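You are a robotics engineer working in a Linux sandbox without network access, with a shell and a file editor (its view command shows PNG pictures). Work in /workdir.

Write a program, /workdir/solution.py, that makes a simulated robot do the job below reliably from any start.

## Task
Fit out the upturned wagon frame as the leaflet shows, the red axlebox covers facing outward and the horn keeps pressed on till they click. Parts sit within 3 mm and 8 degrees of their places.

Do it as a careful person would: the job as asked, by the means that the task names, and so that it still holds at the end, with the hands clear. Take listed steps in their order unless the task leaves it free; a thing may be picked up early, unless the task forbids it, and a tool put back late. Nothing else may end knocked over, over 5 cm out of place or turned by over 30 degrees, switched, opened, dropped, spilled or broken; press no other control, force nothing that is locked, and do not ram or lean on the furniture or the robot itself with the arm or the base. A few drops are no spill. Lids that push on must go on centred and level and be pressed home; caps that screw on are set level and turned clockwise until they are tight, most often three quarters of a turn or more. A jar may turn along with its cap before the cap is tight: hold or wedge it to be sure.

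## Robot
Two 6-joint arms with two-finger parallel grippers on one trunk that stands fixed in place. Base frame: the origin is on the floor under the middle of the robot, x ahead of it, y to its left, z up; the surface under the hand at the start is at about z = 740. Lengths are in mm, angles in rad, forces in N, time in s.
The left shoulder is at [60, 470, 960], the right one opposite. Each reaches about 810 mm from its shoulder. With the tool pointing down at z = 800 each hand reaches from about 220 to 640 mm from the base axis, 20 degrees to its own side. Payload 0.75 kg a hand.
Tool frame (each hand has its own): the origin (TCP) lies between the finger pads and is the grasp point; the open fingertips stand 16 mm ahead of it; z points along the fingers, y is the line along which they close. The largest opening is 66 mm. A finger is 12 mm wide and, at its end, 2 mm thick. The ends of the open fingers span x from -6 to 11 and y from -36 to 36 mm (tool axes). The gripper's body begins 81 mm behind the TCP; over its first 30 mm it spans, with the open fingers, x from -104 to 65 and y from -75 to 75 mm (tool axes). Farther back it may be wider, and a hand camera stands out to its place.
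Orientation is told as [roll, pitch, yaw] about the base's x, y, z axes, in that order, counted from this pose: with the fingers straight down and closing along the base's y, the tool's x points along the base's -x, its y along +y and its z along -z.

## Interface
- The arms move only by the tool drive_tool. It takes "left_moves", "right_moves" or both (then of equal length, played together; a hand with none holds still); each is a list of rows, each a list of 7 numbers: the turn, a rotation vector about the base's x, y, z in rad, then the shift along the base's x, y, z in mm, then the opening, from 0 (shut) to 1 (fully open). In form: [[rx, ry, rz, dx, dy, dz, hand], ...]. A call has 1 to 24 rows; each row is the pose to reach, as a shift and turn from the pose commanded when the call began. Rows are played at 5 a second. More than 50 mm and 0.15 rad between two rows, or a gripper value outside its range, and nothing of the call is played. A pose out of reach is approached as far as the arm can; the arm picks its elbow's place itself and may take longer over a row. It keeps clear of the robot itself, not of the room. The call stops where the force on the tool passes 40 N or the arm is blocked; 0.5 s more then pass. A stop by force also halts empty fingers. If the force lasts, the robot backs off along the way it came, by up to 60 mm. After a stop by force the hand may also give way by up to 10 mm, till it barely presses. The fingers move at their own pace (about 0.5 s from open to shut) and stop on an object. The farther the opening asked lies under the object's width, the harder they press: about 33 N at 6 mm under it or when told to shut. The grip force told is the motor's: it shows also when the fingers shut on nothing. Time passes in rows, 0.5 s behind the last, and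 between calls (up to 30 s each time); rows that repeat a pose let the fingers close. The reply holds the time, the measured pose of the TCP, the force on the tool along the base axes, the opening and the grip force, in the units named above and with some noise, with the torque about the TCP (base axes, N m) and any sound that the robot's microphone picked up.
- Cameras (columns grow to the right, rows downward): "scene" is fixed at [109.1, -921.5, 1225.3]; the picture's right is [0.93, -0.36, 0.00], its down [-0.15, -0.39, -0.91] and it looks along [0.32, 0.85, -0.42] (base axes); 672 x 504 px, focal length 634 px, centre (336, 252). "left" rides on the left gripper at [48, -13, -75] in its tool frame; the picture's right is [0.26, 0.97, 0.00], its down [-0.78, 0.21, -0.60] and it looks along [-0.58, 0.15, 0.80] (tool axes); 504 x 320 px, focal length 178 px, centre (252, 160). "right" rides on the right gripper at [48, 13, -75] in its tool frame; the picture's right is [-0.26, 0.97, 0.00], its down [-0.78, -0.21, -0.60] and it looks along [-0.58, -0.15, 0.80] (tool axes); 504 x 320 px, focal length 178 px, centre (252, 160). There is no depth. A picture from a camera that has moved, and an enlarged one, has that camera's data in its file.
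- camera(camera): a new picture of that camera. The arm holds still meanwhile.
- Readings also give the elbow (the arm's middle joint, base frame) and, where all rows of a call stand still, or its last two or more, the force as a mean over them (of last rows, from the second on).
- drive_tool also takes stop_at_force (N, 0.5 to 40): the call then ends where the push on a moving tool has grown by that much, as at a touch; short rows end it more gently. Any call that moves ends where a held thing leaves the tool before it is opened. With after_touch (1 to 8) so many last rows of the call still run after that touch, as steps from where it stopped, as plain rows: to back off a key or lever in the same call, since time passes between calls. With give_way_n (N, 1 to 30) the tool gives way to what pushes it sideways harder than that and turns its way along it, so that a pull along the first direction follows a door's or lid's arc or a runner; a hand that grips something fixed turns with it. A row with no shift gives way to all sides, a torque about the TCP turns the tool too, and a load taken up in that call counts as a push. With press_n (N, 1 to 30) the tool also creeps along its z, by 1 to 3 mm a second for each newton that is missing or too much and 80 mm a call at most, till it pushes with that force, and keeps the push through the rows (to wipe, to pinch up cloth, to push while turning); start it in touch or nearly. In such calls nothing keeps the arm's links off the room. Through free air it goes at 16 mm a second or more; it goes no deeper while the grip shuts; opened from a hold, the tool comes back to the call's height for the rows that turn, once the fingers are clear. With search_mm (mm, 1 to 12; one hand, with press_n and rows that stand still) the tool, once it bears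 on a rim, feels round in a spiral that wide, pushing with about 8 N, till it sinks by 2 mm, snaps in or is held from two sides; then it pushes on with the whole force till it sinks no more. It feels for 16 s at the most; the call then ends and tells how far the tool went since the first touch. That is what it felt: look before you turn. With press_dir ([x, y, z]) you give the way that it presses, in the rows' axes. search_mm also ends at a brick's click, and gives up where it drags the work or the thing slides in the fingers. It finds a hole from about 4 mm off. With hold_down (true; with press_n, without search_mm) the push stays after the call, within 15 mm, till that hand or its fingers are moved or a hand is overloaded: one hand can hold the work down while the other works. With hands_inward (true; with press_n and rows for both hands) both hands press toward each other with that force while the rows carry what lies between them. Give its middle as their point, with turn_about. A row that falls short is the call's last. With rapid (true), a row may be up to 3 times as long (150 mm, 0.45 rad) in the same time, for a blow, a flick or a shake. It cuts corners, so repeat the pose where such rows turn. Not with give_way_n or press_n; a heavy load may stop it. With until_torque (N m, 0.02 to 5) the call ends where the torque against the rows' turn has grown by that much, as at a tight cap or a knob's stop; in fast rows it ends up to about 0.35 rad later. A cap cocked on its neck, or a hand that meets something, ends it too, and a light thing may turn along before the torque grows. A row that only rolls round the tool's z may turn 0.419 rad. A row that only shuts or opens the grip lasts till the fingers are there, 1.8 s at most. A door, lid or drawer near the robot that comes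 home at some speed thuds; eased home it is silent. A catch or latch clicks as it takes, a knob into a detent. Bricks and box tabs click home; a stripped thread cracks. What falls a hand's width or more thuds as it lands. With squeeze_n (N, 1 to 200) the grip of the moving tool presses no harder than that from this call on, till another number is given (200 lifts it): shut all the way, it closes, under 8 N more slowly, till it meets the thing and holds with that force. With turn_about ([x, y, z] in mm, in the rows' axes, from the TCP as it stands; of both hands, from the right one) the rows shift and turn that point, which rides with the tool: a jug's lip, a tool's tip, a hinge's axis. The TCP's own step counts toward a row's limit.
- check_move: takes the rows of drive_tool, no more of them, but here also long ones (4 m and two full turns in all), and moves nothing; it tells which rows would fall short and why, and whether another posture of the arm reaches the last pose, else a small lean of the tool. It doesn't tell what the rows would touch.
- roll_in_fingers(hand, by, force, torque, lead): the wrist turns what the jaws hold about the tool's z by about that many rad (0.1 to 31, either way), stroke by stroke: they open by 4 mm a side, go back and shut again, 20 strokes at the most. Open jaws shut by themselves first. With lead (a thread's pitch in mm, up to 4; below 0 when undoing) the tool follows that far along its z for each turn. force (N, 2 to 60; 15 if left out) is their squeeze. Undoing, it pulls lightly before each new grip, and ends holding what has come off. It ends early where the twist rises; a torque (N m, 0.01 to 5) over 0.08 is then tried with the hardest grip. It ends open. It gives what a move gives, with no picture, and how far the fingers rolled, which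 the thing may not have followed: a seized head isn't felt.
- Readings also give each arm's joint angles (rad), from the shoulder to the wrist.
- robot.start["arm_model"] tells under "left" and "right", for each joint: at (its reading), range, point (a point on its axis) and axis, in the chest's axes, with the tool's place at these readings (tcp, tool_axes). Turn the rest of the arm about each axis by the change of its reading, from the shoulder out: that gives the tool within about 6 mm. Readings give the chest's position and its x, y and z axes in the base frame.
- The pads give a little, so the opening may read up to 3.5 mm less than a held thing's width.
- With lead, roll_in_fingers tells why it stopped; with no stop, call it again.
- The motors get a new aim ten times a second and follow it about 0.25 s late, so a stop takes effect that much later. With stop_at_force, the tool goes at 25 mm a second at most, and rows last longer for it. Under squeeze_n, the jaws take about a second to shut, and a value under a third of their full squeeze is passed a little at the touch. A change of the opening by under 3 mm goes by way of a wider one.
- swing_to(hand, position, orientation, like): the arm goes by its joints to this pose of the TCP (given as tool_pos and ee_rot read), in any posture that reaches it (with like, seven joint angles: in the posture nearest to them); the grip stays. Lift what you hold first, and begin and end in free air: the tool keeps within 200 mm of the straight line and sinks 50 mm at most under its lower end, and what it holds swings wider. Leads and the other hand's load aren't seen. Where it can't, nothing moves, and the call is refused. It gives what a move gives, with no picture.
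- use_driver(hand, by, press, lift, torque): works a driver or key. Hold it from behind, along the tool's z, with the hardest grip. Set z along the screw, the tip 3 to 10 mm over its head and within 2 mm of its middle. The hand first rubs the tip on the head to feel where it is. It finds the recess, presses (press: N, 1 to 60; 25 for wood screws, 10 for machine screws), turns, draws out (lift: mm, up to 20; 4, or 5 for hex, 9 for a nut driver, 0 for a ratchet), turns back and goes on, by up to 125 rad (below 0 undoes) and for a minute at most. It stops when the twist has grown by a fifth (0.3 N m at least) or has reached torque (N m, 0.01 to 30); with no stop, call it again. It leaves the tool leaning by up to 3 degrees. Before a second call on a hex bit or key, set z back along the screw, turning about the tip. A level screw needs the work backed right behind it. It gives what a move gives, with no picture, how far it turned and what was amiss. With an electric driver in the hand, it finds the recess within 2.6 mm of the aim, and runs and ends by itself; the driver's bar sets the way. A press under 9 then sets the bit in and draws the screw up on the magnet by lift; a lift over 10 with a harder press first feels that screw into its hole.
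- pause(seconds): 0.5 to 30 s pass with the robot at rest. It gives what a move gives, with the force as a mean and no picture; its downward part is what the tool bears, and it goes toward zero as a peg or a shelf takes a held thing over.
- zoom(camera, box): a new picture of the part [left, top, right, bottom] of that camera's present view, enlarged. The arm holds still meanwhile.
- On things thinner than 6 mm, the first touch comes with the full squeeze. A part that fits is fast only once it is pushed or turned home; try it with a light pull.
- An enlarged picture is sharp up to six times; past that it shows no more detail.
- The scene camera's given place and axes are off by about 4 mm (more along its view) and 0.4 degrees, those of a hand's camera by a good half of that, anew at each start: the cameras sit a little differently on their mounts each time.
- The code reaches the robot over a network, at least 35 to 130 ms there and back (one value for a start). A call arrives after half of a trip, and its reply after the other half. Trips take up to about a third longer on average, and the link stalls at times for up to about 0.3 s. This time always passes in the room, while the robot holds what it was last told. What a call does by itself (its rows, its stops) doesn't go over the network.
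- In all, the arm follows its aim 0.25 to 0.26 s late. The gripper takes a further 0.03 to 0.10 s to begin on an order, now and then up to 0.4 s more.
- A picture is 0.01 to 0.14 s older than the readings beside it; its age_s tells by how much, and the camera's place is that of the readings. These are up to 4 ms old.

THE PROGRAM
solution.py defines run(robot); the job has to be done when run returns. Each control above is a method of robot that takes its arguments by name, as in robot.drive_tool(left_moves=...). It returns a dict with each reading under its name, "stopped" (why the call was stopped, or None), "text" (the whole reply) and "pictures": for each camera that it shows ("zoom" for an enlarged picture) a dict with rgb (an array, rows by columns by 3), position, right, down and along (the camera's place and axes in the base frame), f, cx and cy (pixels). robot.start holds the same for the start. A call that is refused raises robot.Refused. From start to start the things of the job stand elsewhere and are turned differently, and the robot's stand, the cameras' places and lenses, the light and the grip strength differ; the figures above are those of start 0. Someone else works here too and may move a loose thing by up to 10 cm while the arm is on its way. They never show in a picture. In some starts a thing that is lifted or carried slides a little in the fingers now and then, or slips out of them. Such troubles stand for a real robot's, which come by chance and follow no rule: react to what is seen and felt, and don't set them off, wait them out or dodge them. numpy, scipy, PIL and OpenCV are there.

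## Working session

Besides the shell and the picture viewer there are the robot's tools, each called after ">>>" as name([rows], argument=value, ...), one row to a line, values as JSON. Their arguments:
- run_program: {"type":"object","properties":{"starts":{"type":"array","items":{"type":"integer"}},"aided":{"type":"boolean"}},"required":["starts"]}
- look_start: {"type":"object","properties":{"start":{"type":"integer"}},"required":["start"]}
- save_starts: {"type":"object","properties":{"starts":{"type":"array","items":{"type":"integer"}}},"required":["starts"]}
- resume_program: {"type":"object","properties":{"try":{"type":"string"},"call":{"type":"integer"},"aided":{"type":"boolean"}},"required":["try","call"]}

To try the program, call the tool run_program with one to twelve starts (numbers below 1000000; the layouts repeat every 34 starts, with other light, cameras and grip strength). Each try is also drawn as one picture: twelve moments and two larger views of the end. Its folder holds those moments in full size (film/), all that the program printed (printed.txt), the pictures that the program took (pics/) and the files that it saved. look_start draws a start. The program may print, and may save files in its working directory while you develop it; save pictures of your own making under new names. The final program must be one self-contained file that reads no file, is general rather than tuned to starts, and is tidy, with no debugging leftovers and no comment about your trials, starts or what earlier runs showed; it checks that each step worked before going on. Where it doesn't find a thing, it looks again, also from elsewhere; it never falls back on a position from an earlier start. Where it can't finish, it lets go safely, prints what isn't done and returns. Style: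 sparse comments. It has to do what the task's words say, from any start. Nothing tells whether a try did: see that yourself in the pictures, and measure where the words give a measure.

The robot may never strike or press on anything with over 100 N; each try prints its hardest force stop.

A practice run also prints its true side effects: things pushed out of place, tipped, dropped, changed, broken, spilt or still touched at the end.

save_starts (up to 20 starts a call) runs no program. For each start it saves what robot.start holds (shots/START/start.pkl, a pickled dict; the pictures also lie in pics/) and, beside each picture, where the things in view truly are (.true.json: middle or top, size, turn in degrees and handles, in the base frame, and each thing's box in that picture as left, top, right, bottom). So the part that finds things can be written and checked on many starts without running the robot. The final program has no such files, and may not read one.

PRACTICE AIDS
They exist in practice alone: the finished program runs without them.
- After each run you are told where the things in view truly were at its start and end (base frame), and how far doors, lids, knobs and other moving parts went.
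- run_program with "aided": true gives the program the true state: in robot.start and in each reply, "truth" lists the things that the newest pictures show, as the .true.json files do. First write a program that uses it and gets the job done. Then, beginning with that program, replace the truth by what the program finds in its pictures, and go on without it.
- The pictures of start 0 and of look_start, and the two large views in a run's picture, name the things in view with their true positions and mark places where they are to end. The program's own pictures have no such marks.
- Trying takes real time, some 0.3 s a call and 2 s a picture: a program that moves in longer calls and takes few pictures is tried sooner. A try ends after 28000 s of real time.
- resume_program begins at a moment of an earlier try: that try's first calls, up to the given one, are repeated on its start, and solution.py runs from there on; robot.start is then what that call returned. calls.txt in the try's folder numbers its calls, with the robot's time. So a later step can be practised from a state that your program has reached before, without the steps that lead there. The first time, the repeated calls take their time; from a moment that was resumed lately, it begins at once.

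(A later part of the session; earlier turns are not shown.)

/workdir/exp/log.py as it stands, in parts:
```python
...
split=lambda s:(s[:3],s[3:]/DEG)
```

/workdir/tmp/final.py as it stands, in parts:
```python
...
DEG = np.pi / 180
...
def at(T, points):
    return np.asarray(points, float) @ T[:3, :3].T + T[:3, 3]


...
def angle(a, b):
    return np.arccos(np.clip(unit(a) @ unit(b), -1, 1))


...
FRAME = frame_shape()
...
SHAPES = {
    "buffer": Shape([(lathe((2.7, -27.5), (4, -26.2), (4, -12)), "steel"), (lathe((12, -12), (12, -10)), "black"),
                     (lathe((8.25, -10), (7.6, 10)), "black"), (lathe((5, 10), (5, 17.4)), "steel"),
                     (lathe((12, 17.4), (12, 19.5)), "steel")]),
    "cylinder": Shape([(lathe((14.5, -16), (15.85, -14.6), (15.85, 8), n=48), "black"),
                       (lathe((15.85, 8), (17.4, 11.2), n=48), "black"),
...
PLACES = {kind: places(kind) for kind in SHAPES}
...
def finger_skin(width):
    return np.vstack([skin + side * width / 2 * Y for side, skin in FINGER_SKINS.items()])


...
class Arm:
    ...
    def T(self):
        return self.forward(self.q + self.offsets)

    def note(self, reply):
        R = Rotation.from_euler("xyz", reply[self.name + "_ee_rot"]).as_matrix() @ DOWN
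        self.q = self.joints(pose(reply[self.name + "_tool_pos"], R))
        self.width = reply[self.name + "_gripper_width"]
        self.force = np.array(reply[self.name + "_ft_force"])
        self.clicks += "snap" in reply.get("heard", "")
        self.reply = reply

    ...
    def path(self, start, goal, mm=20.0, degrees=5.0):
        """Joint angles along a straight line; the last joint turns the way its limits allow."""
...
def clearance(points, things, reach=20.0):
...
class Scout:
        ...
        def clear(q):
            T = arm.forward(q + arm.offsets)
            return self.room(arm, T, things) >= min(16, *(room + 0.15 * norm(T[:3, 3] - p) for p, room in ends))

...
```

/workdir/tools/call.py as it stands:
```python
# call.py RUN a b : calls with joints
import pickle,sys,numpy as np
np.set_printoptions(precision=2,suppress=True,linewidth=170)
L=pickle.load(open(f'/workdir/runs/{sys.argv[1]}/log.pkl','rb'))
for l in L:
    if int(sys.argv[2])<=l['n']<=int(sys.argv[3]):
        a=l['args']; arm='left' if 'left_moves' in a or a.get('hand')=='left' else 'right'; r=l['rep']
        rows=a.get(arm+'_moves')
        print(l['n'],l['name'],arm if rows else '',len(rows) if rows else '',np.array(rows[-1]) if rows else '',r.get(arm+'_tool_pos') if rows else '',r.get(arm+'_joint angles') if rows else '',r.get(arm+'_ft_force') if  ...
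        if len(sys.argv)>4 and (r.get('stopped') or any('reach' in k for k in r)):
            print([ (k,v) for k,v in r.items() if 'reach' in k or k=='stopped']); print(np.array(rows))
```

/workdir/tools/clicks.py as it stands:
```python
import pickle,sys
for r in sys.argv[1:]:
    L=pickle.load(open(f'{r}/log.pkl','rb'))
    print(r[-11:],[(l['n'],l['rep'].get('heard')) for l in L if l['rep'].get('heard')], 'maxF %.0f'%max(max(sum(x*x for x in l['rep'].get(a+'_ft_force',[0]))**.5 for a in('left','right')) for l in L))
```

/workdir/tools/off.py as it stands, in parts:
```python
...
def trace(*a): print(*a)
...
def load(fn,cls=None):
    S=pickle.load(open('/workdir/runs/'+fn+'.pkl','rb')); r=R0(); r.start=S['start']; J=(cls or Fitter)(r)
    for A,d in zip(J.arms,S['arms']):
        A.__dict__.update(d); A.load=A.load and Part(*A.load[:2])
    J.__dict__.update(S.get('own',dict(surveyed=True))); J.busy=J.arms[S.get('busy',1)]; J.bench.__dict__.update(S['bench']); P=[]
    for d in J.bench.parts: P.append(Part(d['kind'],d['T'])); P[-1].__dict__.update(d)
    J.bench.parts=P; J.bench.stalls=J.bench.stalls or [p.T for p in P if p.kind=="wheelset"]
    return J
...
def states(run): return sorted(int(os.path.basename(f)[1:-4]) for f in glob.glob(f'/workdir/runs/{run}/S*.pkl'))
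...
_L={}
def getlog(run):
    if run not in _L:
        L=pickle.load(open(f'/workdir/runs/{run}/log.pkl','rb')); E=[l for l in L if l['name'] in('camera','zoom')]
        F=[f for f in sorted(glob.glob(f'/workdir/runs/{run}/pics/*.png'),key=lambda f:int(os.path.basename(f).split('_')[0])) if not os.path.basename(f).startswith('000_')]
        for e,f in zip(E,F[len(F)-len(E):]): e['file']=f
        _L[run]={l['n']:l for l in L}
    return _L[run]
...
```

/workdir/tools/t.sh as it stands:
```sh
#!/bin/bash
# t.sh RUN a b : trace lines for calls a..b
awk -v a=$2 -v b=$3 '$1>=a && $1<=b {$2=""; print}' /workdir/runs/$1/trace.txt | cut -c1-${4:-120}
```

```bash
cd /workdir && tools/t.sh 042_start31 1352 1437 | cut -c1-170; OMP_NUM_THREADS=1 python tools/call.py 042_start31 1388 1398
```

```text
1352  frame 0.83 [-0.1 -0.2 0.0] [-0.1 0.0 0.0]
1352  verify keep 0 0.71 [0.1 0.2 0.5] [-0.8 1.2 0.2]
1352  saved S1352
1352  plan keep 1 7.97 right [701.5 -233.1 746.1] [36.5 36.0]
1352  regrasp 7.07 [701.5 -233.1 746.1] [555.9 -347.1 770.0]
1354  before pick keep 0.73 [0.0 0.3 1.1] 0.92
1359  glided [-0.5 1.2 0.8] [-0.7 -2.0 -0.0] 566.73
1362  at pick [1.4 -0.6 -0.4] [0.2 -0.5 -0.3]
1363  width 44.60 44 30.10
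1365  in hand 0.77 [0.1 -0.1 -0.3] [-6.5 -0.7 10.6]
1369  frame 0.96 [-0.3 -0.1 -0.1] [-0.1 0.0 -0.1]
1369  in hand 0.79 [-0.1 -0.0 0.1] [0.1 -0.4 0.2]
1374  glided [-0.4 0.0 -0.2] [-0.6 -0.4 2.7] 553.24
1376  frame 0.88 [-0.0 0.1 -0.1] [0.1 -0.0 0.1]
1376  in hand 0.76 [0.0 -0.0 0.2] [0.0 1.2 -0.0]
1376  lined up [-0.2 1.5 -8.7] [1.2 0.6 0.1]
1381  glided [-1.1 -0.5 -1.0] [0.4 -1.5 2.3] 549.98
1386  glided [0.2 -0.3 -0.1] [1.4 -1.9 2.9] 549.98
1388  frame 0.89 [0.0 -0.1 -0.3] [0.0 0.0 -0.1]
1388  in hand 0.77 [0.0 0.1 0.2] [-0.1 1.6 -0.2]
1388  lined up [-0.5 0.9 -8.4] [1.6 0.5 -0.0]
1389  press [0.1 0.4 5.8] 1.13 2.40
1390  press [0.1 0.4 2.4] 0.45 3.20
1391  press [0.2 0.7 1.0] 3.11 5.70
1392  press [0.3 0.6 -0.0] 6.44 9.00
1393  press [0.2 0.9 -0.6] 8.44 10.50 snap
1399  frame 0.90 [0.2 0.1 -0.1] [-0.1 -0.2 0.0]
1399  verify keep 1 0.70 [-0.4 0.3 0.7] [1.1 -0.6 0.7]
1399  saved S1399
1402  frame 0.79 [0.1 -0.2 -0.0] [-0.4 -0.0 0.1]
1402  verify buffer 0 0.81 [0.3 -0.0 0.7] [-1.2 -0.0 0.2]
1405  frame 0.78 [0.1 0.2 -0.0] [-0.1 -0.1 -0.1]
1405  verify buffer 1 0.82 [0.0 -0.2 0.6] [-0.5 -0.0 0.1]
1408  frame 0.91 [-0.1 0.1 0.1] [-0.2 0.2 0.0]
1408  verify keep 0 0.73 [0.3 0.1 1.4] [-1.8 0.7 0.1]
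1411  frame 0.93 [0.3 -0.2 -0.0] [0.0 -0.1 0.1]
1411  verify wheelset 0 0.83 [0.8 -1.1 0.3] [0.0 0.2 0.1]
1414  frame 0.90 [-0.4 0.1 -0.0] [-0.0 -0.1 -0.1]
1414  verify keep 1 0.78 [-0.3 0.1 0.4] [0.1 0.9 0.7]
1417  frame 0.83 [0.7 -0.0 -0.2] [-0.1 0.0 0.0]
1417  verify cylinder 0 0.78 [-0.4 0.2 0.1] [-0.5 0.2 -0.0]
1420  frame 0.84 [-0.3 -0.0 -0.5] [0.0 -0.0 0.0]
1420  verify keep 2 0.82 [0.0 0.0 0.1] [0.3 0.2 0.5]
1423  frame 0.90 [0.2 0.2 -0.2] [-0.0 -0.1 0.0]
1423  verify wheelset 1 0.78 [-0.6 -1.1 2.6] [0.0 2.5 0.0]
1426  frame 0.89 [-0.7 0.2 -0.1] [0.2 -0.1 -0.1]
1426  verify wheelset 1 0.82 [-0.5 0.3 -0.1] [-0.0 -0.4 -0.2]
1429  frame 0.88 [0.5 -0.4 -0.1] [0.1 -0.2 0.0]
1429  verify keep 3 0.72 [0.2 0.2 0.6] [-0.7 -1.3 -0.4]
1433  frame 0.79 [-0.1 -0.5 0.2] [-0.1 0.0 0.2]
1433  verify buffer 2 0.81 [0.3 -0.2 0.5] [-1.2 -0.0 -0.2]
1436  frame 0.75 [0.3 0.3 -0.3] [0.1 -0.1 0.1]
1436  verify buffer 3 0.77 [0.4 -0.0 0.8] [0.0 -0.0 -0.3]
1388 zoom        
1389 drive_tool right 1 [-0.    0.   -0.    0.07 -0.04 -3.    0.  ] [331.0, -100.6, 819.1] [0.803, 0.904, 0.0, 1.063, 0.318, 1.696, 0.567] [0.7, 0.5, 2.4] 44.6 
1390 drive_tool right 1 [ 0.    0.    0.   -0.09 -0.09 -3.    0.  ] [331.0, -100.6, 815.7] [0.803, 0.909, 0.0, 1.065, 0.318, 1.689, 0.564] [0.8, 1.8, 3.2] 44.6 
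1391 drive_tool right 1 [ 0.   -0.   -0.   -0.09 -0.1  -3.    0.  ] [331.3, -100.8, 814.3] [0.801, 0.909, 0.0, 1.066, 0.318, 1.684, 0.562] [1.1, 2.3, 5.7] 44.6 
1392 drive_tool right 1 [-0.   -0.    0.   -0.12 -0.12 -3.    0.  ] [331.2, -100.9, 813.3] [0.801, 0.911, 0.0, 1.066, 0.318, 1.682, 0.562] [-0.9, -1.1, 9.0] 44.6 
1393 drive_tool right 2 [ 0.   0.   0.   0.  -0.  -1.8  0. ] [331.5, -100.8, 812.7] [0.801, 0.913, 0.0, 1.066, 0.319, 1.681, 0.564] [-0.2, -0.4, 10.5] 44.6 snap
1394 drive_tool right 2 [-0.    0.   -0.    0.   -0.    4.06  0.  ] [331.6, -100.8, 812.5] [0.801, 0.913, 0.0, 1.066, 0.319, 1.681, 0.567] [-3.7, -3.6, 7.8] 44.6 
1395 drive_tool right 2 [0.   0.   0.   0.   0.   0.   0.88] [331.5, -100.8, 812.6] [0.801, 0.913, 0.0, 1.066, 0.319, 1.681, 0.569] [-6.1, -5.7, 0.8] 57.6 pop
1396 drive_tool right 5 [ 0.03 -0.03 -0.01  1.9   5.91 62.87  0.88] [331.3, -99.9, 855.9] [0.803, 0.848, 0.0, 1.04, 0.323, 1.765, 0.6] [1.7, 2.1, -6.2] 57.6 
1397 drive_tool right 2 [0. 0. 0. 0. 0. 0. 1.] [331.7, -99.3, 858.2] [0.803, 0.843, 0.0, 1.04, 0.323, 1.765, 0.602] [3.8, 3.9, -3.9] 65.5 
1398 camera        
```

```bash
cd /workdir && OMP_NUM_THREADS=1 python tools/clicks.py runs/03[1345]_start* runs/03[6-9]_start* runs/04[01]_start* 2>&1 | sed "s/, 'snap')/s/g; s/(//g" | cut -c1-200; python - <<'E'
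import pickle
L=pickle.load(open('/workdir/runs/042_start31/log.pkl','rb'))
for l in L:
    if l['n'] in(1393,1395): print({k:v for k,v in l['rep'].items() if k not in('pictures',) and 'left' not in k})
E
```

```text
/031_start0 [2254s, 2287s, 2327s, 2691s] maxF 30
031_start10 [] maxF 32
031_start15 [] maxF 28
/031_start4 [2521s, 2555s, 2588s, 2654s] maxF 39
/031_start9 [] maxF 31
/033_start1 [1451s, 1486s, 1532s, 1755s] maxF 32
033_start10 [1283s, 1339s, 1379s, 1463s] maxF 28
033_start11 [1292s, 1331s, 1365s, 1437s] maxF 25
033_start12 [1684s, 1716s, 1748s, 1781s] maxF 28
/033_start2 [1500s, 1541s, 1695s, 1773s] maxF 28
/033_start3 [1288s, 1348s, 1509s, 1583s] maxF 28
/033_start5 [401, 'thud, thud')] maxF 29
/033_start6 [1166s, 1199s, 1234s] maxF 33
/033_start7 [] maxF 28
034_start17 [1238s, 1277s, 1313s, 1353s] maxF 25
034_start18 [1240s, 1274s, 1307s, 1340s] maxF 28
034_start19 [1424s, 1462s, 2461s, 2540s] maxF 34
034_start20 [1302s, 1343s, 1401s, 1522s] maxF 29
034_start21 [1838s, 1880s, 1913s, 2069s] maxF 30
034_start22 [1365s, 1400s, 1440s, 1474s] maxF 26
034_start23 [1452s, 1485s, 2220s, 2260s] maxF 38
034_start24 [1410s, 1444s, 1488s, 1521s] maxF 26
034_start40 [1242s, 1293s, 1333s, 1428s] maxF 25
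035_start23 [] maxF 22
036_start23 [] maxF 32
037_start23 [] maxF 8
038_start23 [] maxF 25
039_start23 [] maxF 20
040_start23 [] maxF 33
041_start23 [] maxF 34
{'stopped': None, 'time_s': 1683.5, 'right_tool_pos': [331.5, -100.8, 812.7], 'right_ee_rot': [-0.024, 0.604, 0.18], 'right_ft_force': [-0.2, -0.4, 10.5], 'right_ft_torque': [-0.38, 0.22, 0.13], 'right_gripper_width': 44.6, 'right_gripper_force': 29.7, 'right_joint angles': [0.801, 0.913, 0.0, 1.066, 0.319, 1.681, 0.564], 'right_elbow': [251.1, -273.0, 1095.9], "right joints allow a turn about the tool's z of": [2.443, -3.491], 'chest position': [-0.1, -0.1, 960.0], 'chest axes': [[1.0, 0.0, 0.0001], [0.0, 1.0, -0.0001], [-0.0001, 0.0001, 1.0]], 'heard': 'snap'}
{'stopped': None, 'time_s': 1685.9, 'right_tool_pos': [331.5, -100.8, 812.6], 'right_ee_rot': [-0.028, 0.604, 0.173], 'right_ft_force': [-6.1, -5.7, 0.8], 'right_mean force': [-5.71, -5.83, 0.16], 'right_ft_torque': [0.18, -0.21, -0.11], 'right_gripper_width': 57.6, 'right_gripper_force': 0.0, 'right_joint angles': [0.801, 0.913, 0.0, 1.066, 0.319, 1.681, 0.569], 'right_elbow': [251.1, -273.0, 1095.9], "right joints allow a turn about the tool's z of": [2.443, -3.491], 'chest position': [0.0, -0.1, 960.0], 'chest axes': [[1.0, 0.0, 0.0], [0.0, 1.0, 0.0], [0.0, 0.0, 1.0]], 'heard': 'pop'}
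```

```bash
cd /workdir && cat tools/pm2.py; OMP_NUM_THREADS=1 python tools/pm2.py 3 043_start42:1655,1666,1671,1680 042_start31:1388,1399,1414 043_start42:1665,1670
```

```text
# pm2.py cols RUN:n,n RUN:n ...
exec(open('/workdir/tools/dev.py').read())
ims=[]
for a in sys.argv[2:]:
    run,ns=a.split(':'); L=pickle.load(open(f'/workdir/runs/{run}/log.pkl','rb')); E=[l['n'] for l in L if l['name'] in('camera','zoom')]
    F=[f for f in sorted(glob.glob(f'/workdir/runs/{run}/pics/*.png'),key=lambda f:int(os.path.basename(f).split('_')[0])) if not os.path.basename(f).startswith('000_')]
    for n in map(int,ns.split(',')):
        im=(255*(cv2.imread(F[E.index(n)])/255)**.8).astype(np.uint8); cv2.putText(im,run[9:]+':'+str(n),(4,14),0,.5,(255,255,255),1,cv2.LINE_AA); ims.append(im)
grid('a.png',ims,int(sys.argv[1]))
```

View /workdir/tmp/a.png

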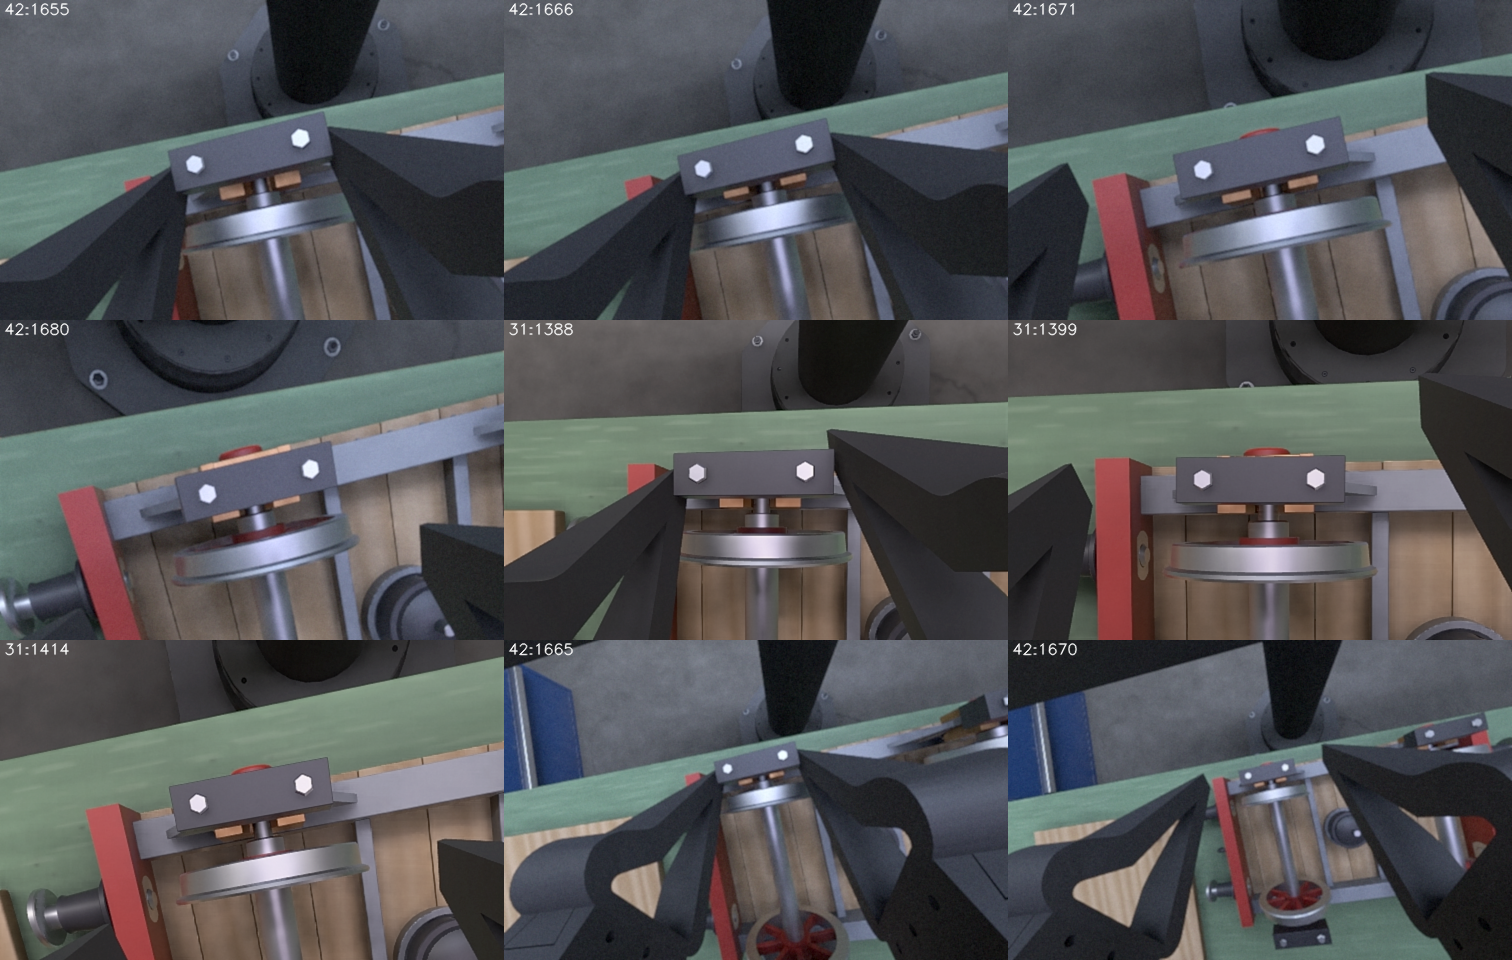

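```bash
cd /workdir && cat src/i_grips.py; cat tools/off.py; cat exp/log.py
```

```text
# ---------------------------------------------------------------- choosing grips

TIP = np.array([3.4, 0, 16])


class Grip:
    """The tool's pose on a part: the fingers close along an axis and reach past a point by some depth."""

    def __init__(self, point, closing, tilt, depth, width, cost=0.0):
        along = rot(tilt * DEG * closing) @ -Z
        R = np.c_[np.cross(closing, along), closing, along]
        self.T, self.width, self.cost = pose(point - R @ (TIP - depth * Z), R), width, cost
        self.point = np.array(point, float)


def spins(step, flips):
    return np.array([pose(R=about_z(a * DEG) @ rot(flip * DEG * X)) for a in range(0, 360, step) for flip in flips])


def touch(tilt):
    """The tool's pose on a buffer as the shut fingers meet its head."""
    T = Grip(0 * Z, Y, tilt, 1, 0).T
    points = at(T, finger_skin(4))
    return shifted(T, (SHAPES["buffer"].high[2] - points[norm(points[:, :2], axis=1) < 12, 2].min()) * Z)


TOUCHES = np.array([touch(s * tilt) for s in (1, -1) for tilt in range(45, 120, 12)])
ANY_TILT = range(-180, 180, 9)
GRIPS = {
    "spring": [Grip(0 * Z, Y, tilt, depth, 11.5, cost)
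               for tilt in range(-90, 91, 9) for depth, cost in ((5, 0), (3, 0.5), (1.5, 1.5))],
    "cylinder": [Grip(z * Z, Y, tilt, 4.5, 32, cost) for tilt in ANY_TILT for z, cost in ((1, 0), (4, 0.4))],
    "axlebox": [Grip(1.3 * Y, s * closing, tilt, depth, width, cost) for closing, width in ((Y, 18.6), (X, 27))
                for s in (1, -1) for tilt in ANY_TILT for depth, cost in ((5.5, 0), (3, 0.8))],
    "keep": [Grip(z * Z, closing, tilt, depth, width, cost) for closing, width in ((Y, 12), (X, 44))
             for tilt in ANY_TILT for z, depth, cost in ((1, 4, 0), (1.5, 3, 0.5), (1, 1, 1.5), (0, 1.5, 1.5))],
    "buffer": [Grip(z * Z, Y, s * (90 + tilt), 5, 16, (tilt / 15) ** 2 + cost) for z, cost in ((2, 0), (4.5, 0.2))
               for s in (1, -1) for tilt in (-45, -30, -15, -8, 0, 8, 15, 30, 45)],
    "wheelset": [Grip(0 * Z, Y, 90 + tilt, 10, 12) for tilt in (-16, -8, 0, 8, 16)],
}
SYMMETRIES = {"spring": spins(15, (0, 180)), "cylinder": spins(15, (0,)), "axlebox": spins(360, (0,)),
              "keep": spins(180, (0,)), "buffer": spins(6, (0,)), "wheelset": spins(6, (0, 180))}
ROUND = ("spring", "cylinder", "buffer", "wheelset")


def matched(kind, T, place):
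    """The pose that fills the place and is turned least from T."""
    if kind in ROUND:
        axis = place[:3, 2] * (-1 if kind in ("spring", "wheelset") and place[:3, 2] @ T[:3, 2] < 0 else 1)
        return pose(place[:3, 3], rot(unit(np.cross(T[:3, 2], axis)) * angle(T[:3, 2], axis)) @ T[:3, :3])
    return max(place @ SYMMETRIES[kind], key=lambda option: option[:3, 0] @ T[:3, 0])


class Stand:
    """A pose of the tool at a part, and how far the fingers open there."""

    def __init__(self, cost=np.inf, T=None, opening=OPEN):
        self.cost, self.T, self.opening = cost, T, opening
        self.place = None


class Plan:
    def __init__(self, cost=np.inf, arm=None, part=None, grip=None, pick=None, put=None):
        self.cost, self.arm, self.part, self.grip, self.pick, self.put = cost, arm, part, grip, pick, put


def snugness(T, width, things):
    """A cost for how little room the hand has, and how far to open it."""
    best, shut = (np.inf, OPEN), at(T, finger_skin(width - 1))
    if gap(at(T, PALM_SKIN), things, 8) > 5:
        for slack, more in ((14, 0), (8, 0.4), (5, 1.5)):
            room = gap(at(T, finger_skin(width + slack)), things, 4)
            if room > 0.6:
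                best = min(best, (more + 0.7 * max(0, 2.9 - room) ** 2, width + slack))
            if not -3.5 < room < 2.5:
                break
    room = min(clearance(shut + up * Z, things, 4) for up in (5, 17, 29)) if best[0] < np.inf else 0
    return (best[0] + max(0, 3.8 - room) ** 2 if room > 1.2 else np.inf), best[1]


def best_stand(arm, poses, costs, widths, things, limit, approach=0 * Z):
    best = Stand()
    for i in np.argsort(costs):
        if costs[i] >= min(best.cost, limit):
            break
        if arm.reaches(poses[i], 3) and all(arm.reaches(shifted(poses[i], by)) for by in (40 * Z, approach)):
            cost, opening = snugness(poses[i], widths[i], things)
            if costs[i] + cost < best.cost:
                best = Stand(costs[i] + cost, poses[i], opening)
    return best


def plan_move(arm, part, goals, bench, whim, penalties=0.0, care=1.0, limit=25.0, approach=0 * Z):
    """The best way for an arm to bring a part to one of the goals with a single grip."""
    starts, skews = part.T @ SYMMETRIES[part.kind], np.zeros(len(SYMMETRIES[part.kind]))
    if part.kind not in ROUND:
        skews = np.repeat([0, 13, -13, 26, -26], len(starts)) * DEG
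        starts = pose(part.middle) @ turns(np.outer(skews, Z)) @ pose(-part.middle) @ np.tile(starts, (5, 1, 1))
    options, things = [], bench.things(part)
    dislikes = (skews / (8 * DEG)) ** 2 + RANDOM.uniform(0, whim, len(starts))
    penalties = penalties + RANDOM.uniform(0, whim, len(goals))
    for grip in GRIPS[part.kind]:
        picks, puts = starts @ grip.T, goals @ grip.T
        first = arm.strain(picks) + dislikes + 3 * picks[:, 2, 1] ** 2
        second = care * arm.strain(puts) + penalties
        options.append((grip.cost + first.min() + second.min(initial=np.inf), grip, picks, first, puts, second))
    best = Plan()
    for least, grip, picks, first, puts, second in sorted(options, key=lambda option: option[0]):
        spare = min(best.cost, limit) - least
        if not spare > 0:
            break
        put = best_stand(arm, puts, second, np.full(len(puts), grip.width), things, second.min() + spare, approach)
        pick = best_stand(arm, picks, first, grip.width + 28 * abs(skews), things,
                          first.min() + spare + second.min() - put.cost)
        if grip.cost + pick.cost + put.cost < best.cost:
            best = Plan(grip.cost + pick.cost + put.cost, arm, part, grip, pick, put)
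            put.place = put.T @ inv(grip.T)
    return best
exec(open('/workdir/tools/dev.py').read())
def trace(*a): print(*a)
class R0: Refused=KeyboardInterrupt
def load(fn,cls=None):
    S=pickle.load(open('/workdir/runs/'+fn+'.pkl','rb')); r=R0(); r.start=S['start']; J=(cls or Fitter)(r)
    for A,d in zip(J.arms,S['arms']):
        A.__dict__.update(d); A.load=A.load and Part(*A.load[:2])
    J.__dict__.update(S.get('own',dict(surveyed=True))); J.busy=J.arms[S.get('busy',1)]; J.bench.__dict__.update(S['bench']); P=[]
    for d in J.bench.parts: P.append(Part(d['kind'],d['T'])); P[-1].__dict__.update(d)
    J.bench.parts=P; J.bench.stalls=J.bench.stalls or [p.T for p in P if p.kind=="wheelset"]
    return J
def plan_view(B,frames=(),marks=(),txt=''):
    s=2.4; im=np.full((int(700/s),int(1300/s),3),40,np.uint8); px=lambda p:(int((650-p[1])/s),int((880-p[0])/s))
    xs=np.arange(880,180,-s)[:im.shape[0]];ys=np.arange(650,-650,-s)[:im.shape[1]]
    G=np.stack([*np.meshgrid(xs,ys,indexing='ij')],-1); im[B.inside(G)>0]=(60,90,60)
    poly=lambda P,c:cv2.polylines(im,[cv2.convexHull(np.array([px(p) for p in P]))],True,c)
    for y in(470,-470): cv2.circle(im,px((60,y)),int(540/s),(120,120,120),1)
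    for sh,T in B.fixtures(): poly(at(T,sh.hull),(150,200,220))
    for k,F in enumerate([B.frame,*frames]): poly(at(F,rim(125,78)),[(0,0,255),(0,255,255),(255,255,0),(255,0,255)][k%4])
    for p in B.parts: poly(at(p.T,p.shape.hull),{'spring':(255,150,0),'axlebox':(0,165,255)}.get(p.kind,(255,255,255)))
    for m in marks: cv2.circle(im,px(m),7,(0,0,255),1)
    cv2.putText(im,txt,(4,16),0,.5,(255,255,255),1); return im
def states(run): return sorted(int(os.path.basename(f)[1:-4]) for f in glob.glob(f'/workdir/runs/{run}/S*.pkl'))
def lines(run,key): return [(int(l.split()[0]),l.strip()) for l in open(f'/workdir/runs/{run}/trace.txt') if key in l]
_L={}
def getlog(run):
    if run not in _L:
        L=pickle.load(open(f'/workdir/runs/{run}/log.pkl','rb')); E=[l for l in L if l['name'] in('camera','zoom')]
        F=[f for f in sorted(glob.glob(f'/workdir/runs/{run}/pics/*.png'),key=lambda f:int(os.path.basename(f).split('_')[0])) if not os.path.basename(f).startswith('000_')]
        for e,f in zip(E,F[len(F)-len(E):]): e['file']=f
        _L[run]={l['n']:l for l in L}
    return _L[run]
def getview(run,n):
    e=getlog(run)[n]; p=dict(list(e['pics'].values())[0]); p['rgb']=cv2.imread(e['file'])[:,:,::-1].copy()
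    v=View(p,e['cam'],fingers_at(e['tool'],e['width']),e['gains']); v.tool=e['tool']; v.source=p; v.q=e['q']; return v
import pickle, time, traceback
np.set_printoptions(precision=2,suppress=True,linewidth=170)
LOG=[]
class Logged:
    def __init__(s,robot):
        s.r=robot; s.start=robot.start; s.Refused=robot.Refused; s.n=0; s.last=dict(robot.start); s.truth=robot.start.get('truth')
        LOG.append(dict(n=0,name='start',args={},rep={k:v for k,v in robot.start.items() if k!='pictures'}))
    def __getattr__(s,name):
        def call(**a):
            t=time.time(); s.n+=1
            r=getattr(s.r,name)(**a)
            if 'left_tool_pos' in r or 'right_tool_pos' in r: s.last={**s.last,**r}
            if r.get('truth'): s.truth=r['truth']
            LOG.append(dict(n=s.n,name=name,args=a,dt=time.time()-t,rep={k:v for k,v in r.items() if k not in('pictures','text') and (k!='truth' or name in('camera','zoom'))},last={k:v for k,v in s.last.items() if k not in('pictures','arm_model','truth','text')},pics={c:{k:v for k,v in p.items() if k!='rgb'} for c,p in r.get('pictures',{}).items()}))
            return r
        return call
def run(robot):
    try: main(Logged(robot))
    finally: pickle.dump(LOG,open('log.pkl','wb'))
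_look=Arm.look
def look(self,*a,**k):
    v=_look(self,*a,**k)
    LOG[-1].update(arm=self.name,q=v.q,cam=v.T,tool=self.T,width=self.width,gains=self.gains,tag=TAG[0],stack=[f.name for f in traceback.extract_stack()[-5:-1]])
    return v
Arm.look=look
TAG=[None]
R_=[None]
def trace(*a):
    r=R_[0]; f=lambda x:'%.2f'%x if isinstance(x,(float,np.floating)) else '['+' '.join('%.1f'%y for y in x)+']' if isinstance(x,np.ndarray) else str(x)
    s='%d %.0fs '%(r.n,r.last['time_s'])+' '.join(map(f,a))
    if a[0]=='TROUBLE' and not isinstance(a[1],Trouble): s+=' !! '+' < '.join('%s:%d'%(f.name,f.lineno) for f in traceback.extract_tb(a[1].__traceback__)[::-1])
    open('trace.txt','a').write(s+'\n')
    if LOUD[0]: print(s)
LOUD=[False]
def run(robot):
    R_[0]=Logged(robot)
    try: main(R_[0])
    finally: pickle.dump(LOG,open('log.pkl','wb')); print('cpu %.0f rss %d'%(time.process_time(),__import__('resource').getrusage(0).ru_maxrss//1024))
def save(J,name):
    B=J.bench
    pickle.dump(dict(n=J.robot.n,own={k:v for k,v in J.__dict__.items() if k not in('robot','arms','bench','busy','start0','mishaps')},busy=J.arms.index(J.busy),start=getattr(J,'start0',J.robot.start),arms=[{k:(v if k!='load' else v and (v.kind,v.T)) for k,v in A.__dict__.items() if k not in('robot','reply')} for A in J.arms],
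        bench={**B.__dict__,'parts':[{k:v for k,v in p.__dict__.items() if k!='shape'} for p in B.parts]}),open(name+'.pkl','wb'))
    trace('saved',name)
def restore(cls,r,fn):
    S=pickle.load(open('/workdir/runs/'+fn+'.pkl','rb')); now=r.start; r.start=S['start']; J=cls(r); J.start0=S['start']; r.n=S['n']
    for A,d in zip(J.arms,S['arms']):
        A.__dict__.update(d); A.load=A.load and Part(*A.load[:2])
    J.__dict__.update(S.get('own',dict(surveyed=True))); J.busy=J.arms[S.get('busy',1)]; J.bench.__dict__.update(S['bench']); P=[]
    for d in J.bench.parts: P.append(Part(d['kind'],d['T'])); P[-1].__dict__.update(d)
    J.bench.parts=P; J.bench.stalls=J.bench.stalls or [p.T for p in P if p.kind=="wheelset"]
    return J
def tr(r,name):
    t=r.truth; t=t['things'] if isinstance(t,dict) else t
    F=[x for x in t if x['name']=='wagon frame'][0]; T=on_table(*F['centre'][:2],F['yaw']*DEG)
    print('  TRUE',F['centre'],F['yaw'],[(at(inv(T),x['centre']).round(1).tolist(),x['tilt'],x['foot_top_z']) for x in t if name in x['name'] and norm(at(inv(T),x['centre']))<170])
heard=lambda A:[(k,v) for k,v in A.reply.items() if k not in('text','truth','pictures','stopped','time_s') and not k.startswith(('left','right','chest'))] or ''
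def choose(J,A,kind):
    B=J.bench
    i=min(range(len(PLACES[kind])),key=lambda i:norm((B.frame@PLACES[kind][i])[:3,3]-A.shoulder)); place=PLACES[kind][i]
    plans=[plan_move(A,p,B.frame@place@SYMMETRIES[kind],B) for p in B.parts if p.kind==kind]; plan=min(plans,key=lambda p:p.cost)
    print(kind,np.round([p.cost for p in plans],1),'tilts %.0f %.0f'%(angle(plan.pick.T[:3,2],-Z)/DEG,angle(plan.put.T[:3,2],-Z)/DEG))
    return i,place,plan
split=lambda s:(s[:3],s[3:]/DEG)
```

```bash
cd /workdir && cat src/h_worker.py
```

```text
# ---------------------------------------------------------------- moving about and looking

SPANS = {"spring": 50, "axlebox": 65, "keep": 80, "cylinder": 80, "buffer": 85, "wheelset": 180}


class Scout:
    """Moves the arms through free air and keeps the picture of the bench up to date."""

    whim = 0.0  # how much of a say chance has in choices, so that what has failed is tried another way

    def __init__(self, robot):
        self.robot = robot
        self.arms = [Arm(robot, "left"), Arm(robot, "right")]
        self.bench, self.busy = Bench(), self.arms[0]

    def room(self, arm, T, things):
        load = [at(arm.load.T, SKINS[arm.load.kind])] if arm.load else []
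        return gap(at(T, np.vstack([PALM_SKIN, finger_skin(arm.width), *load])), things)

    def route(self, arm, goal):
        """The lowest way to the goal that stays clear of everything."""
        start, things = arm.T, self.bench.things()
        ends = [(T[:3, 3], self.room(arm, T, things) - 1.5) for T in (start, goal)]

        def clear(q):
            T = arm.forward(q + arm.offsets)
            return self.room(arm, T, things) >= min(16, *(room + 0.15 * norm(T[:3, 3] - p) for p, room in ends))

        for height in (0, 70, 100, 130, 170, 220, 280):
            back = max(height - 170, 0) * X
            stops = [start] + [arm.drawn_in(shifted(T, (TABLE + height - T[2, 3]) * Z - back))
                               for T in (start, goal) if T[2, 3] < TABLE + height] + [goal]
            legs = [arm.path(a, b, 32, 7) for a, b in zip(stops, stops[1:])]
            if all(clear(q) for leg in legs for q in leg):
                return [q for leg in legs for q in leg + leg[-1:]][:-1]
        raise Trouble(f"no clear way for the {arm.name} arm")

    def park(self, arm):
        home = pose((290, 540 * arm.side, 1000), DOWN)
        if norm(arm.T[:3, 3] - home[:3, 3]) > 50:
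            self.busy = arm
            arm.follow(self.route(arm, home))

    def go(self, arm, goal, opening=None):
        for other in self.arms:
            if other is not arm:
                self.park(other)
        self.busy = arm
        if opening and opening != arm.opening:
            arm.jaws(opening)
        arm.follow(self.route(arm, goal))

    def facing(self, arm, point, distance, turn=0.0, lean=0.0, sway=0.0):
        """A pose from which the camera sees the point beside the fingertips."""
        R = about_z(heading(point - arm.shoulder)) @ rot([sway * DEG, -lean * DEG, 0]) @ about_z(turn * DEG) @ DOWN
        return pose(point - R @ (arm.mount[:3, 3] + distance * unit(np.array([-0.25, 0.06 * arm.side, 1]))), R)

    def face(self, arm, point, distance, turn=0.0, lean=0.0):
        for more, tilt in sorted(itertools.product((0, 50, 100), range(-20, 65, 4)),
                                 key=lambda option: option[0] + abs(option[1] - lean)):
            T = self.facing(arm, point, distance + more, turn, tilt)
            if arm.reaches(T, 15) and self.room(arm, T, self.bench.things()) > 18:
                return self.go(arm, T)
        raise Trouble(f"the {arm.name} camera can't get there")

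    def viewpoint(self, arm, point, distance, earlier=(), without=None):
        """A pose near the present one with a free sight of the point, well apart from earlier views."""
        options, things = [], self.bench.things(without)
        for more, turn, lean, sway in itertools.product((0, 50, 110), (0, 50, -50, 100, -100), (-12, 0, 15, 30, 45),
                                                        (0, 20, -20, 35, -35)):
            T = self.facing(arm, point, distance + more, turn, lean, sway)
            if arm.reaches(T, 10):
                sight = at(T, arm.mount[:3, 3]) - point
                alike = sum(max(0, 42 * DEG - angle(sight, view.eye - point)) for view in earlier)
                cost = 6 * alike + 2 * angle(sight, Z) ** 2 + 0.4 * norm(arm.joints(T) - arm.q) + more / 50
                options.append((cost + RANDOM.uniform(0, 0.4 * self.whim), T))
        marks, best = point + circle(7, 4, 6), (np.inf, None)
        for cost, T in sorted(options, key=lambda option: option[0]):
            if cost < best[0] and self.room(arm, T, things) > 15:
                eye = at(T, arm.mount[:3, 3])
                hidden = np.any([shape.hides(at(inv(place), eye), at(inv(place), marks)) for shape, place in things], 0)
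                best = min(best, (cost + 3 * hidden.mean(), T), key=lambda option: option[0])
        if best[1] is None:
            raise Trouble(f"the {arm.name} camera can't get there")
        return best[1]

    def sight_frame(self, arm):
        """Looks for the frame before the arm is calibrated."""
        for x, y, turn in ((490, 0, 40), (480, 140, 20), (480, -140, 60), (400, 0, 0), (580, 0, 40)):
            self.face(arm, np.array([x, y, TABLE]), 400, turn * arm.side, 20)
            picture = arm.look().source
            arm.gains = white_balance(picture["rgb"])
            view = arm.view(picture)
            found = spot_frame([view], strewn(8000, (520, 0, TABLE), (230, 320, 10)), 1.0)
            if found.score > 0.6 and found.count > 350:
                return view, found
        raise Trouble("the wagon frame is not to be seen")

    def calibrate(self):
        """Finds the cameras' mounts and the joints' offsets from views of the frame."""
        sightings, targets = [], {}
        for arm in self.arms:
            first, found = self.sight_frame(arm)
            views, readings, fingers = [first], [], []
            for distance, turn, lean in ((260, 0, 25), (230, -70, 0), (300, 0, 0), (230, 75, 0), (300, 130, 0)):
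                self.face(arm, found.T[:3, 3] + 30 * Z, distance, turn * arm.side, lean)
                readings.append(arm.rest(1.0))
                views.append(arm.look())
                if abs(turn) < 100:
                    fingers.append(arm.look(first.centre - [0, 10], 2.5))
            fit_told(arm, readings, views[1:])
            if fit_mount(arm, fingers).score < 0.8:
                raise Trouble(f"the {arm.name} fingers are not to be seen")
            if found.T[:3, 0] @ targets.setdefault("frame", found.T)[:3, 0] < 0:
                found.T = found.T @ pose(R=about_z(np.pi))
            for k, old in enumerate(views):
                view = arm.view(old.source)
                guesses = scatter(np.array([targets["frame"] if k else found.T] * 300), 5, 1)
                sightings.append((arm, view, "frame", spot_frame([view], guesses, 0.5)))
                misses = fit_offsets(sightings, targets)
        if (misses > 15).sum() > 1 or max(abs(arm.offsets[0]) for arm in self.arms) > 4.5 * DEG:
            raise Trouble("the views of the frame don't agree")
        self.bench.frame = targets["frame"]
        return [sighting[:2] for sighting in sightings]

    def recalibrate(self, shots):
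        """Refines the calibration with the boards, which lie at other reaches than the frame."""
        targets = {"frame": self.bench.frame, **self.bench.boards}
        for _ in range(2):
            sightings = []
            for arm, old in shots:
                view = arm.view(old.source)
                for name, shape in (("frame", FRAME), (arm.name, BOARD)):
                    if norm(view.eye - targets[name][:3, 3]) < 480:
                        found = fit(shape, targets[name], [view], prior=belief(3, 0.5), reaches=(4, 2))
                        if found.score > 0.6 and found.count > 60:
                            sightings.append((arm, view, name, found))
            fit_offsets(sightings, targets)
        self.bench.frame, self.bench.boards = targets.pop("frame"), targets

    def sweep(self, arm, vary=0.0):
        """Pictures of this arm's half of the table: whole ones and enlarged ones."""
        whole, enlarged = [], []
        for x, y, lean in ((350, 120, 0), (455, 150, 0), (540, 180, 6), (600, 220, 20),
                           (600, 420, 20), (550, 420, 3), (455, 420, 0), (350, 400, 0)):
            dx, dy, turn = RANDOM.uniform(-1, 1, 3) * vary * (45, 60, 0.5)
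            self.go(arm, arm.drawn_in(pose((x + dx, (y + dy) * arm.side, 1015), rot([0, -lean * DEG, turn]) @ DOWN)), OPEN)
            whole.append(arm.look())
            enlarged += [arm.look((u, 0), 2) for u in (0, whole[0].size[0])]
        return [(arm, view) for view in whole], [(arm, view) for view in enlarged]

    def map_fixtures(self, whole):
        bench, views = self.bench, [view for _, view in whole]
        for arm in {arm for arm, _ in whole}:
            board = spot_board([view for by, view in whole if by is arm], arm.side)
            if board is not None:
                bench.boards[arm.name] = board
        if bench.leaflet is None:
            bench.leaflet, bench.outline = spot_leaflet(views), table_outline(views)
        if bench.leaflet is None or len(bench.boards) < 2:
            raise Trouble("the boards or the leaflet are not to be seen")

    def nearest(self, point):
        return min(self.arms, key=lambda arm: norm(point - arm.shoulder) + 60 * arm.side)

    def inspect(self, kinds, T, arm=None):
        """Looks at a spot from two or more sides and notes the part that is there."""
        bench, point, views = self.bench, T[:3, 3], []
        arm = arm or self.nearest(point)
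        span = max(SPANS[kind] for kind in kinds)
        others = bench.known()
        while len(views) < 4:
            self.go(arm, self.viewpoint(arm, point, 150 + 0.4 * span, views), OPEN)
            views.append(arm.look_at(point, span))
            if len(views) < 2:
                continue
            if "wheelset" in kinds:
                kind, found = "wheelset", refit("wheelset", T, views[-2:], others, belief((4, 4, 2), (1, 1, 4)), 0.2)
            else:
                kind, found = locate(kinds, views[-2:], point, bench, others)
            trace("inspect", kind, found.score, found.T[:3, 3], angle(found.T[:3, 2], Z) / DEG)
            if found.score > 0.55:
                return bench.add(kind, found.T)
            if kind is None and len(views) > 2:
                break
        return None

    def survey(self, arms, shots=None, vary=0.0):
        """Looks over the table for all parts whose place isn't known."""
        bench, whole, enlarged = self.bench, [], []
        for arm in arms:
            more = self.sweep(arm, vary)
            whole, enlarged = whole + more[0], enlarged + more[1]
        if shots:
            self.map_fixtures(whole)
            self.recalibrate(shots + whole)
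        views = [arm.view(view.source) for arm, view in enlarged]
        for T in spot_wheelsets(views, bench) if bench.missing("wheelset") else ():
            if clearance(T[None, :3, 3], bench.loose()) > 5:
                self.inspect(("wheelset",), T)
        cells, votes = clues(views, bench)
        while True:
            spots = []
            for family, kinds in enumerate(FAMILIES):
                own = votes[..., family]
                for _ in range(sum(max(bench.missing(kind), 0) for kind in kinds)):
                    if own.max() > 0.33:
                        near = norm(cells - cells.reshape(-1, 3)[own.argmax()], axis=2) < (15, 22, 32)[family]
                        blobs = ndimage.label(near & (own > 0.5 * own.max()))[0]
                        spots.append((cells[blobs == blobs.flat[own.argmax()]].mean(0), kinds))
                        own[near] = 0
            if not spots:
                return
            for point, kinds in sorted(spots, key=lambda spot: -spot[0][1]):
                if clearance(point[None], bench.loose()) > 2:
                    self.inspect(kinds, pose(point))
```

```bash
cd /workdir && cat > tools/keeps.py <<'E'
exec(open('/workdir/tools/off.py').read())
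rows=[]
for r in sys.argv[1:]:
    run=os.path.basename(r); L=getlog(run); S=states(run); T=[l.split() for l in open(r+'/trace.txt')]
    kind=None
    for i,w in enumerate(T):
        if w[2]=='plan': kind,idx=w[3],w[4]
        if w[2]=='lined': lined=True
        if w[2] in('plan','aside','push','fetch'): lined=False
        if kind=='keep' and lined and w[2]=='press' and T[i+1][2]!='press':
            n=int(w[0]); J=load(f'{run}/S{min([s for s in S if s>n] or [S[-1]])}'); e=L[n]
            arm=J.arms['right_moves' in e['args']]; arm.note(e['rep']); B=J.bench
            P=at(arm.T,finger_skin(arm.width))
            wh=[(SHAPES['wheelset'],B.frame@p) for p in PLACES['wheelset']]
            rows.append((clearance(P,wh),run[9:],n,idx,arm.name[0],arm.width,angle(arm.T[:3,2],-Z)/DEG,clearance(P,[(FRAME,B.frame)]),arm.force[2],' '.join(w[3:])))
    _L.clear()
rows.sort()
for x in rows[:16]+rows[16::6]: print('wheel %.1f %s:%d k%s %s w%.0f tilt %.0f frame %.1f F %.1f %s'%x)
print(np.quantile([x[8] for x in rows],[0,.25,.5,.75,.9,1]))
E
OMP_NUM_THREADS=1 python tools/keeps.py runs/042_start* runs/043_start*
```

```text
wheel -0.7 31:1393 k1 r w45 tilt 36 frame 4.0 F 10.5 [0.2 0.9 -0.6] 8.44 10.50 snap
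wheel 0.7 42:1663 k1 r w43 tilt 37 frame 3.5 F 18.0 [-0.2 0.7 0.4] 18.11 18.00
wheel 1.7 26:1203 k1 r w43 tilt 36 frame 3.6 F 5.0 [0.4 0.7 -0.4] 5.04 5.00 snap
wheel 1.7 25:1389 k0 r w44 tilt 36 frame 3.1 F 6.0 [0.2 0.5 -0.6] 7.90 6.00 snap
wheel 2.0 32:1203 k2 r w43 tilt 35 frame 3.0 F 8.6 [-0.7 -0.1 -0.6] 6.53 8.60 snap
wheel 2.0 28:1350 k3 r w43 tilt 36 frame 3.0 F 6.1 [-0.7 0.5 -0.7] 7.00 6.10 snap
wheel 2.2 39:1657 k1 r w44 tilt 36 frame 3.3 F 5.8 [0.8 0.1 0.0] 5.75 5.80 snap
wheel 2.3 42:1541 k2 r w43 tilt 35 frame 3.4 F 6.6 [-0.9 0.1 0.2] 5.00 6.60 snap
wheel 2.4 49:1273 k1 r w43 tilt 36 frame 3.5 F 4.1 [0.6 0.0 -0.1] 4.21 4.10 snap
wheel 2.5 33:1347 k3 r w43 tilt 44 frame 3.6 F 6.7 [-0.1 0.3 -0.3] 5.78 6.70 snap
wheel 2.9 27:1585 k1 r w43 tilt 46 frame 3.6 F 8.0 [0.2 0.1 -0.9] 4.04 8.00 snap
wheel 3.1 31:1251 k2 r w44 tilt 36 frame 3.6 F 6.8 [-0.5 0.4 -0.6] 7.51 6.80 snap
wheel 3.2 29:1384 k2 r w44 tilt 35 frame 3.6 F 9.8 [0.2 0.6 -0.3] 9.61 9.80 snap
wheel 3.3 33:1392 k1 r w44 tilt 36 frame 3.3 F 8.8 [0.0 0.0 -1.1] 1.60 8.80 snap
wheel 3.3 47:1240 k1 r w43 tilt 34 frame 3.6 F 6.1 [0.6 -0.4 -0.0] 4.62 6.10 snap
wheel 3.5 50:1459 k1 r w44 tilt 36 frame 3.7 F 8.6 [-0.2 -0.5 0.2] 6.02 8.60 snap
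wheel 3.5 36:1639 k1 r w43 tilt 34 frame 3.6 F 12.5 [-0.3 -1.4 -0.7] 7.74 12.50 snap
wheel 3.9 46:1289 k2 r w44 tilt 25 frame 2.9 F 6.2 [0.5 0.3 0.0] 5.46 6.20 snap
wheel 4.7 41:1383 k2 r w44 tilt 25 frame 3.7 F 5.8 [0.0 0.4 -0.4] 5.13 5.80 snap
wheel 6.1 50:1415 k2 r w44 tilt 37 frame 3.0 F 7.7 [0.0 -0.2 -1.5] 5.88 7.70 snap
wheel 6.7 25:1578 k1 r w44 tilt 9 frame 3.5 F 7.1 [-0.5 -0.2 -0.6] 5.77 7.10 snap
wheel 7.4 46:1323 k3 r w44 tilt 8 frame 3.7 F 8.7 [0.0 1.3 -0.4] 4.10 8.70 snap
wheel 8.0 49:1465 k0 r w43 tilt 8 frame 3.7 F 8.5 [0.1 -0.3 -0.1] 4.44 8.50 snap
wheel 8.4 47:1279 k0 r w43 tilt 11 frame 3.6 F 8.7 [0.1 -0.2 -0.0] 5.83 8.70 snap
wheel 9.3 32:1271 k3 r w44 tilt 25 frame 3.8 F 8.5 [0.1 1.0 -0.1] 6.55 8.50 snap
wheel 10.9 50:1788 k3 r w43 tilt 18 frame 4.3 F 3.7 [-0.7 0.1 -1.4] 2.96 3.70 snap
[ 3.7   6.2   8.1   9.4  10.46 18.  ]
```

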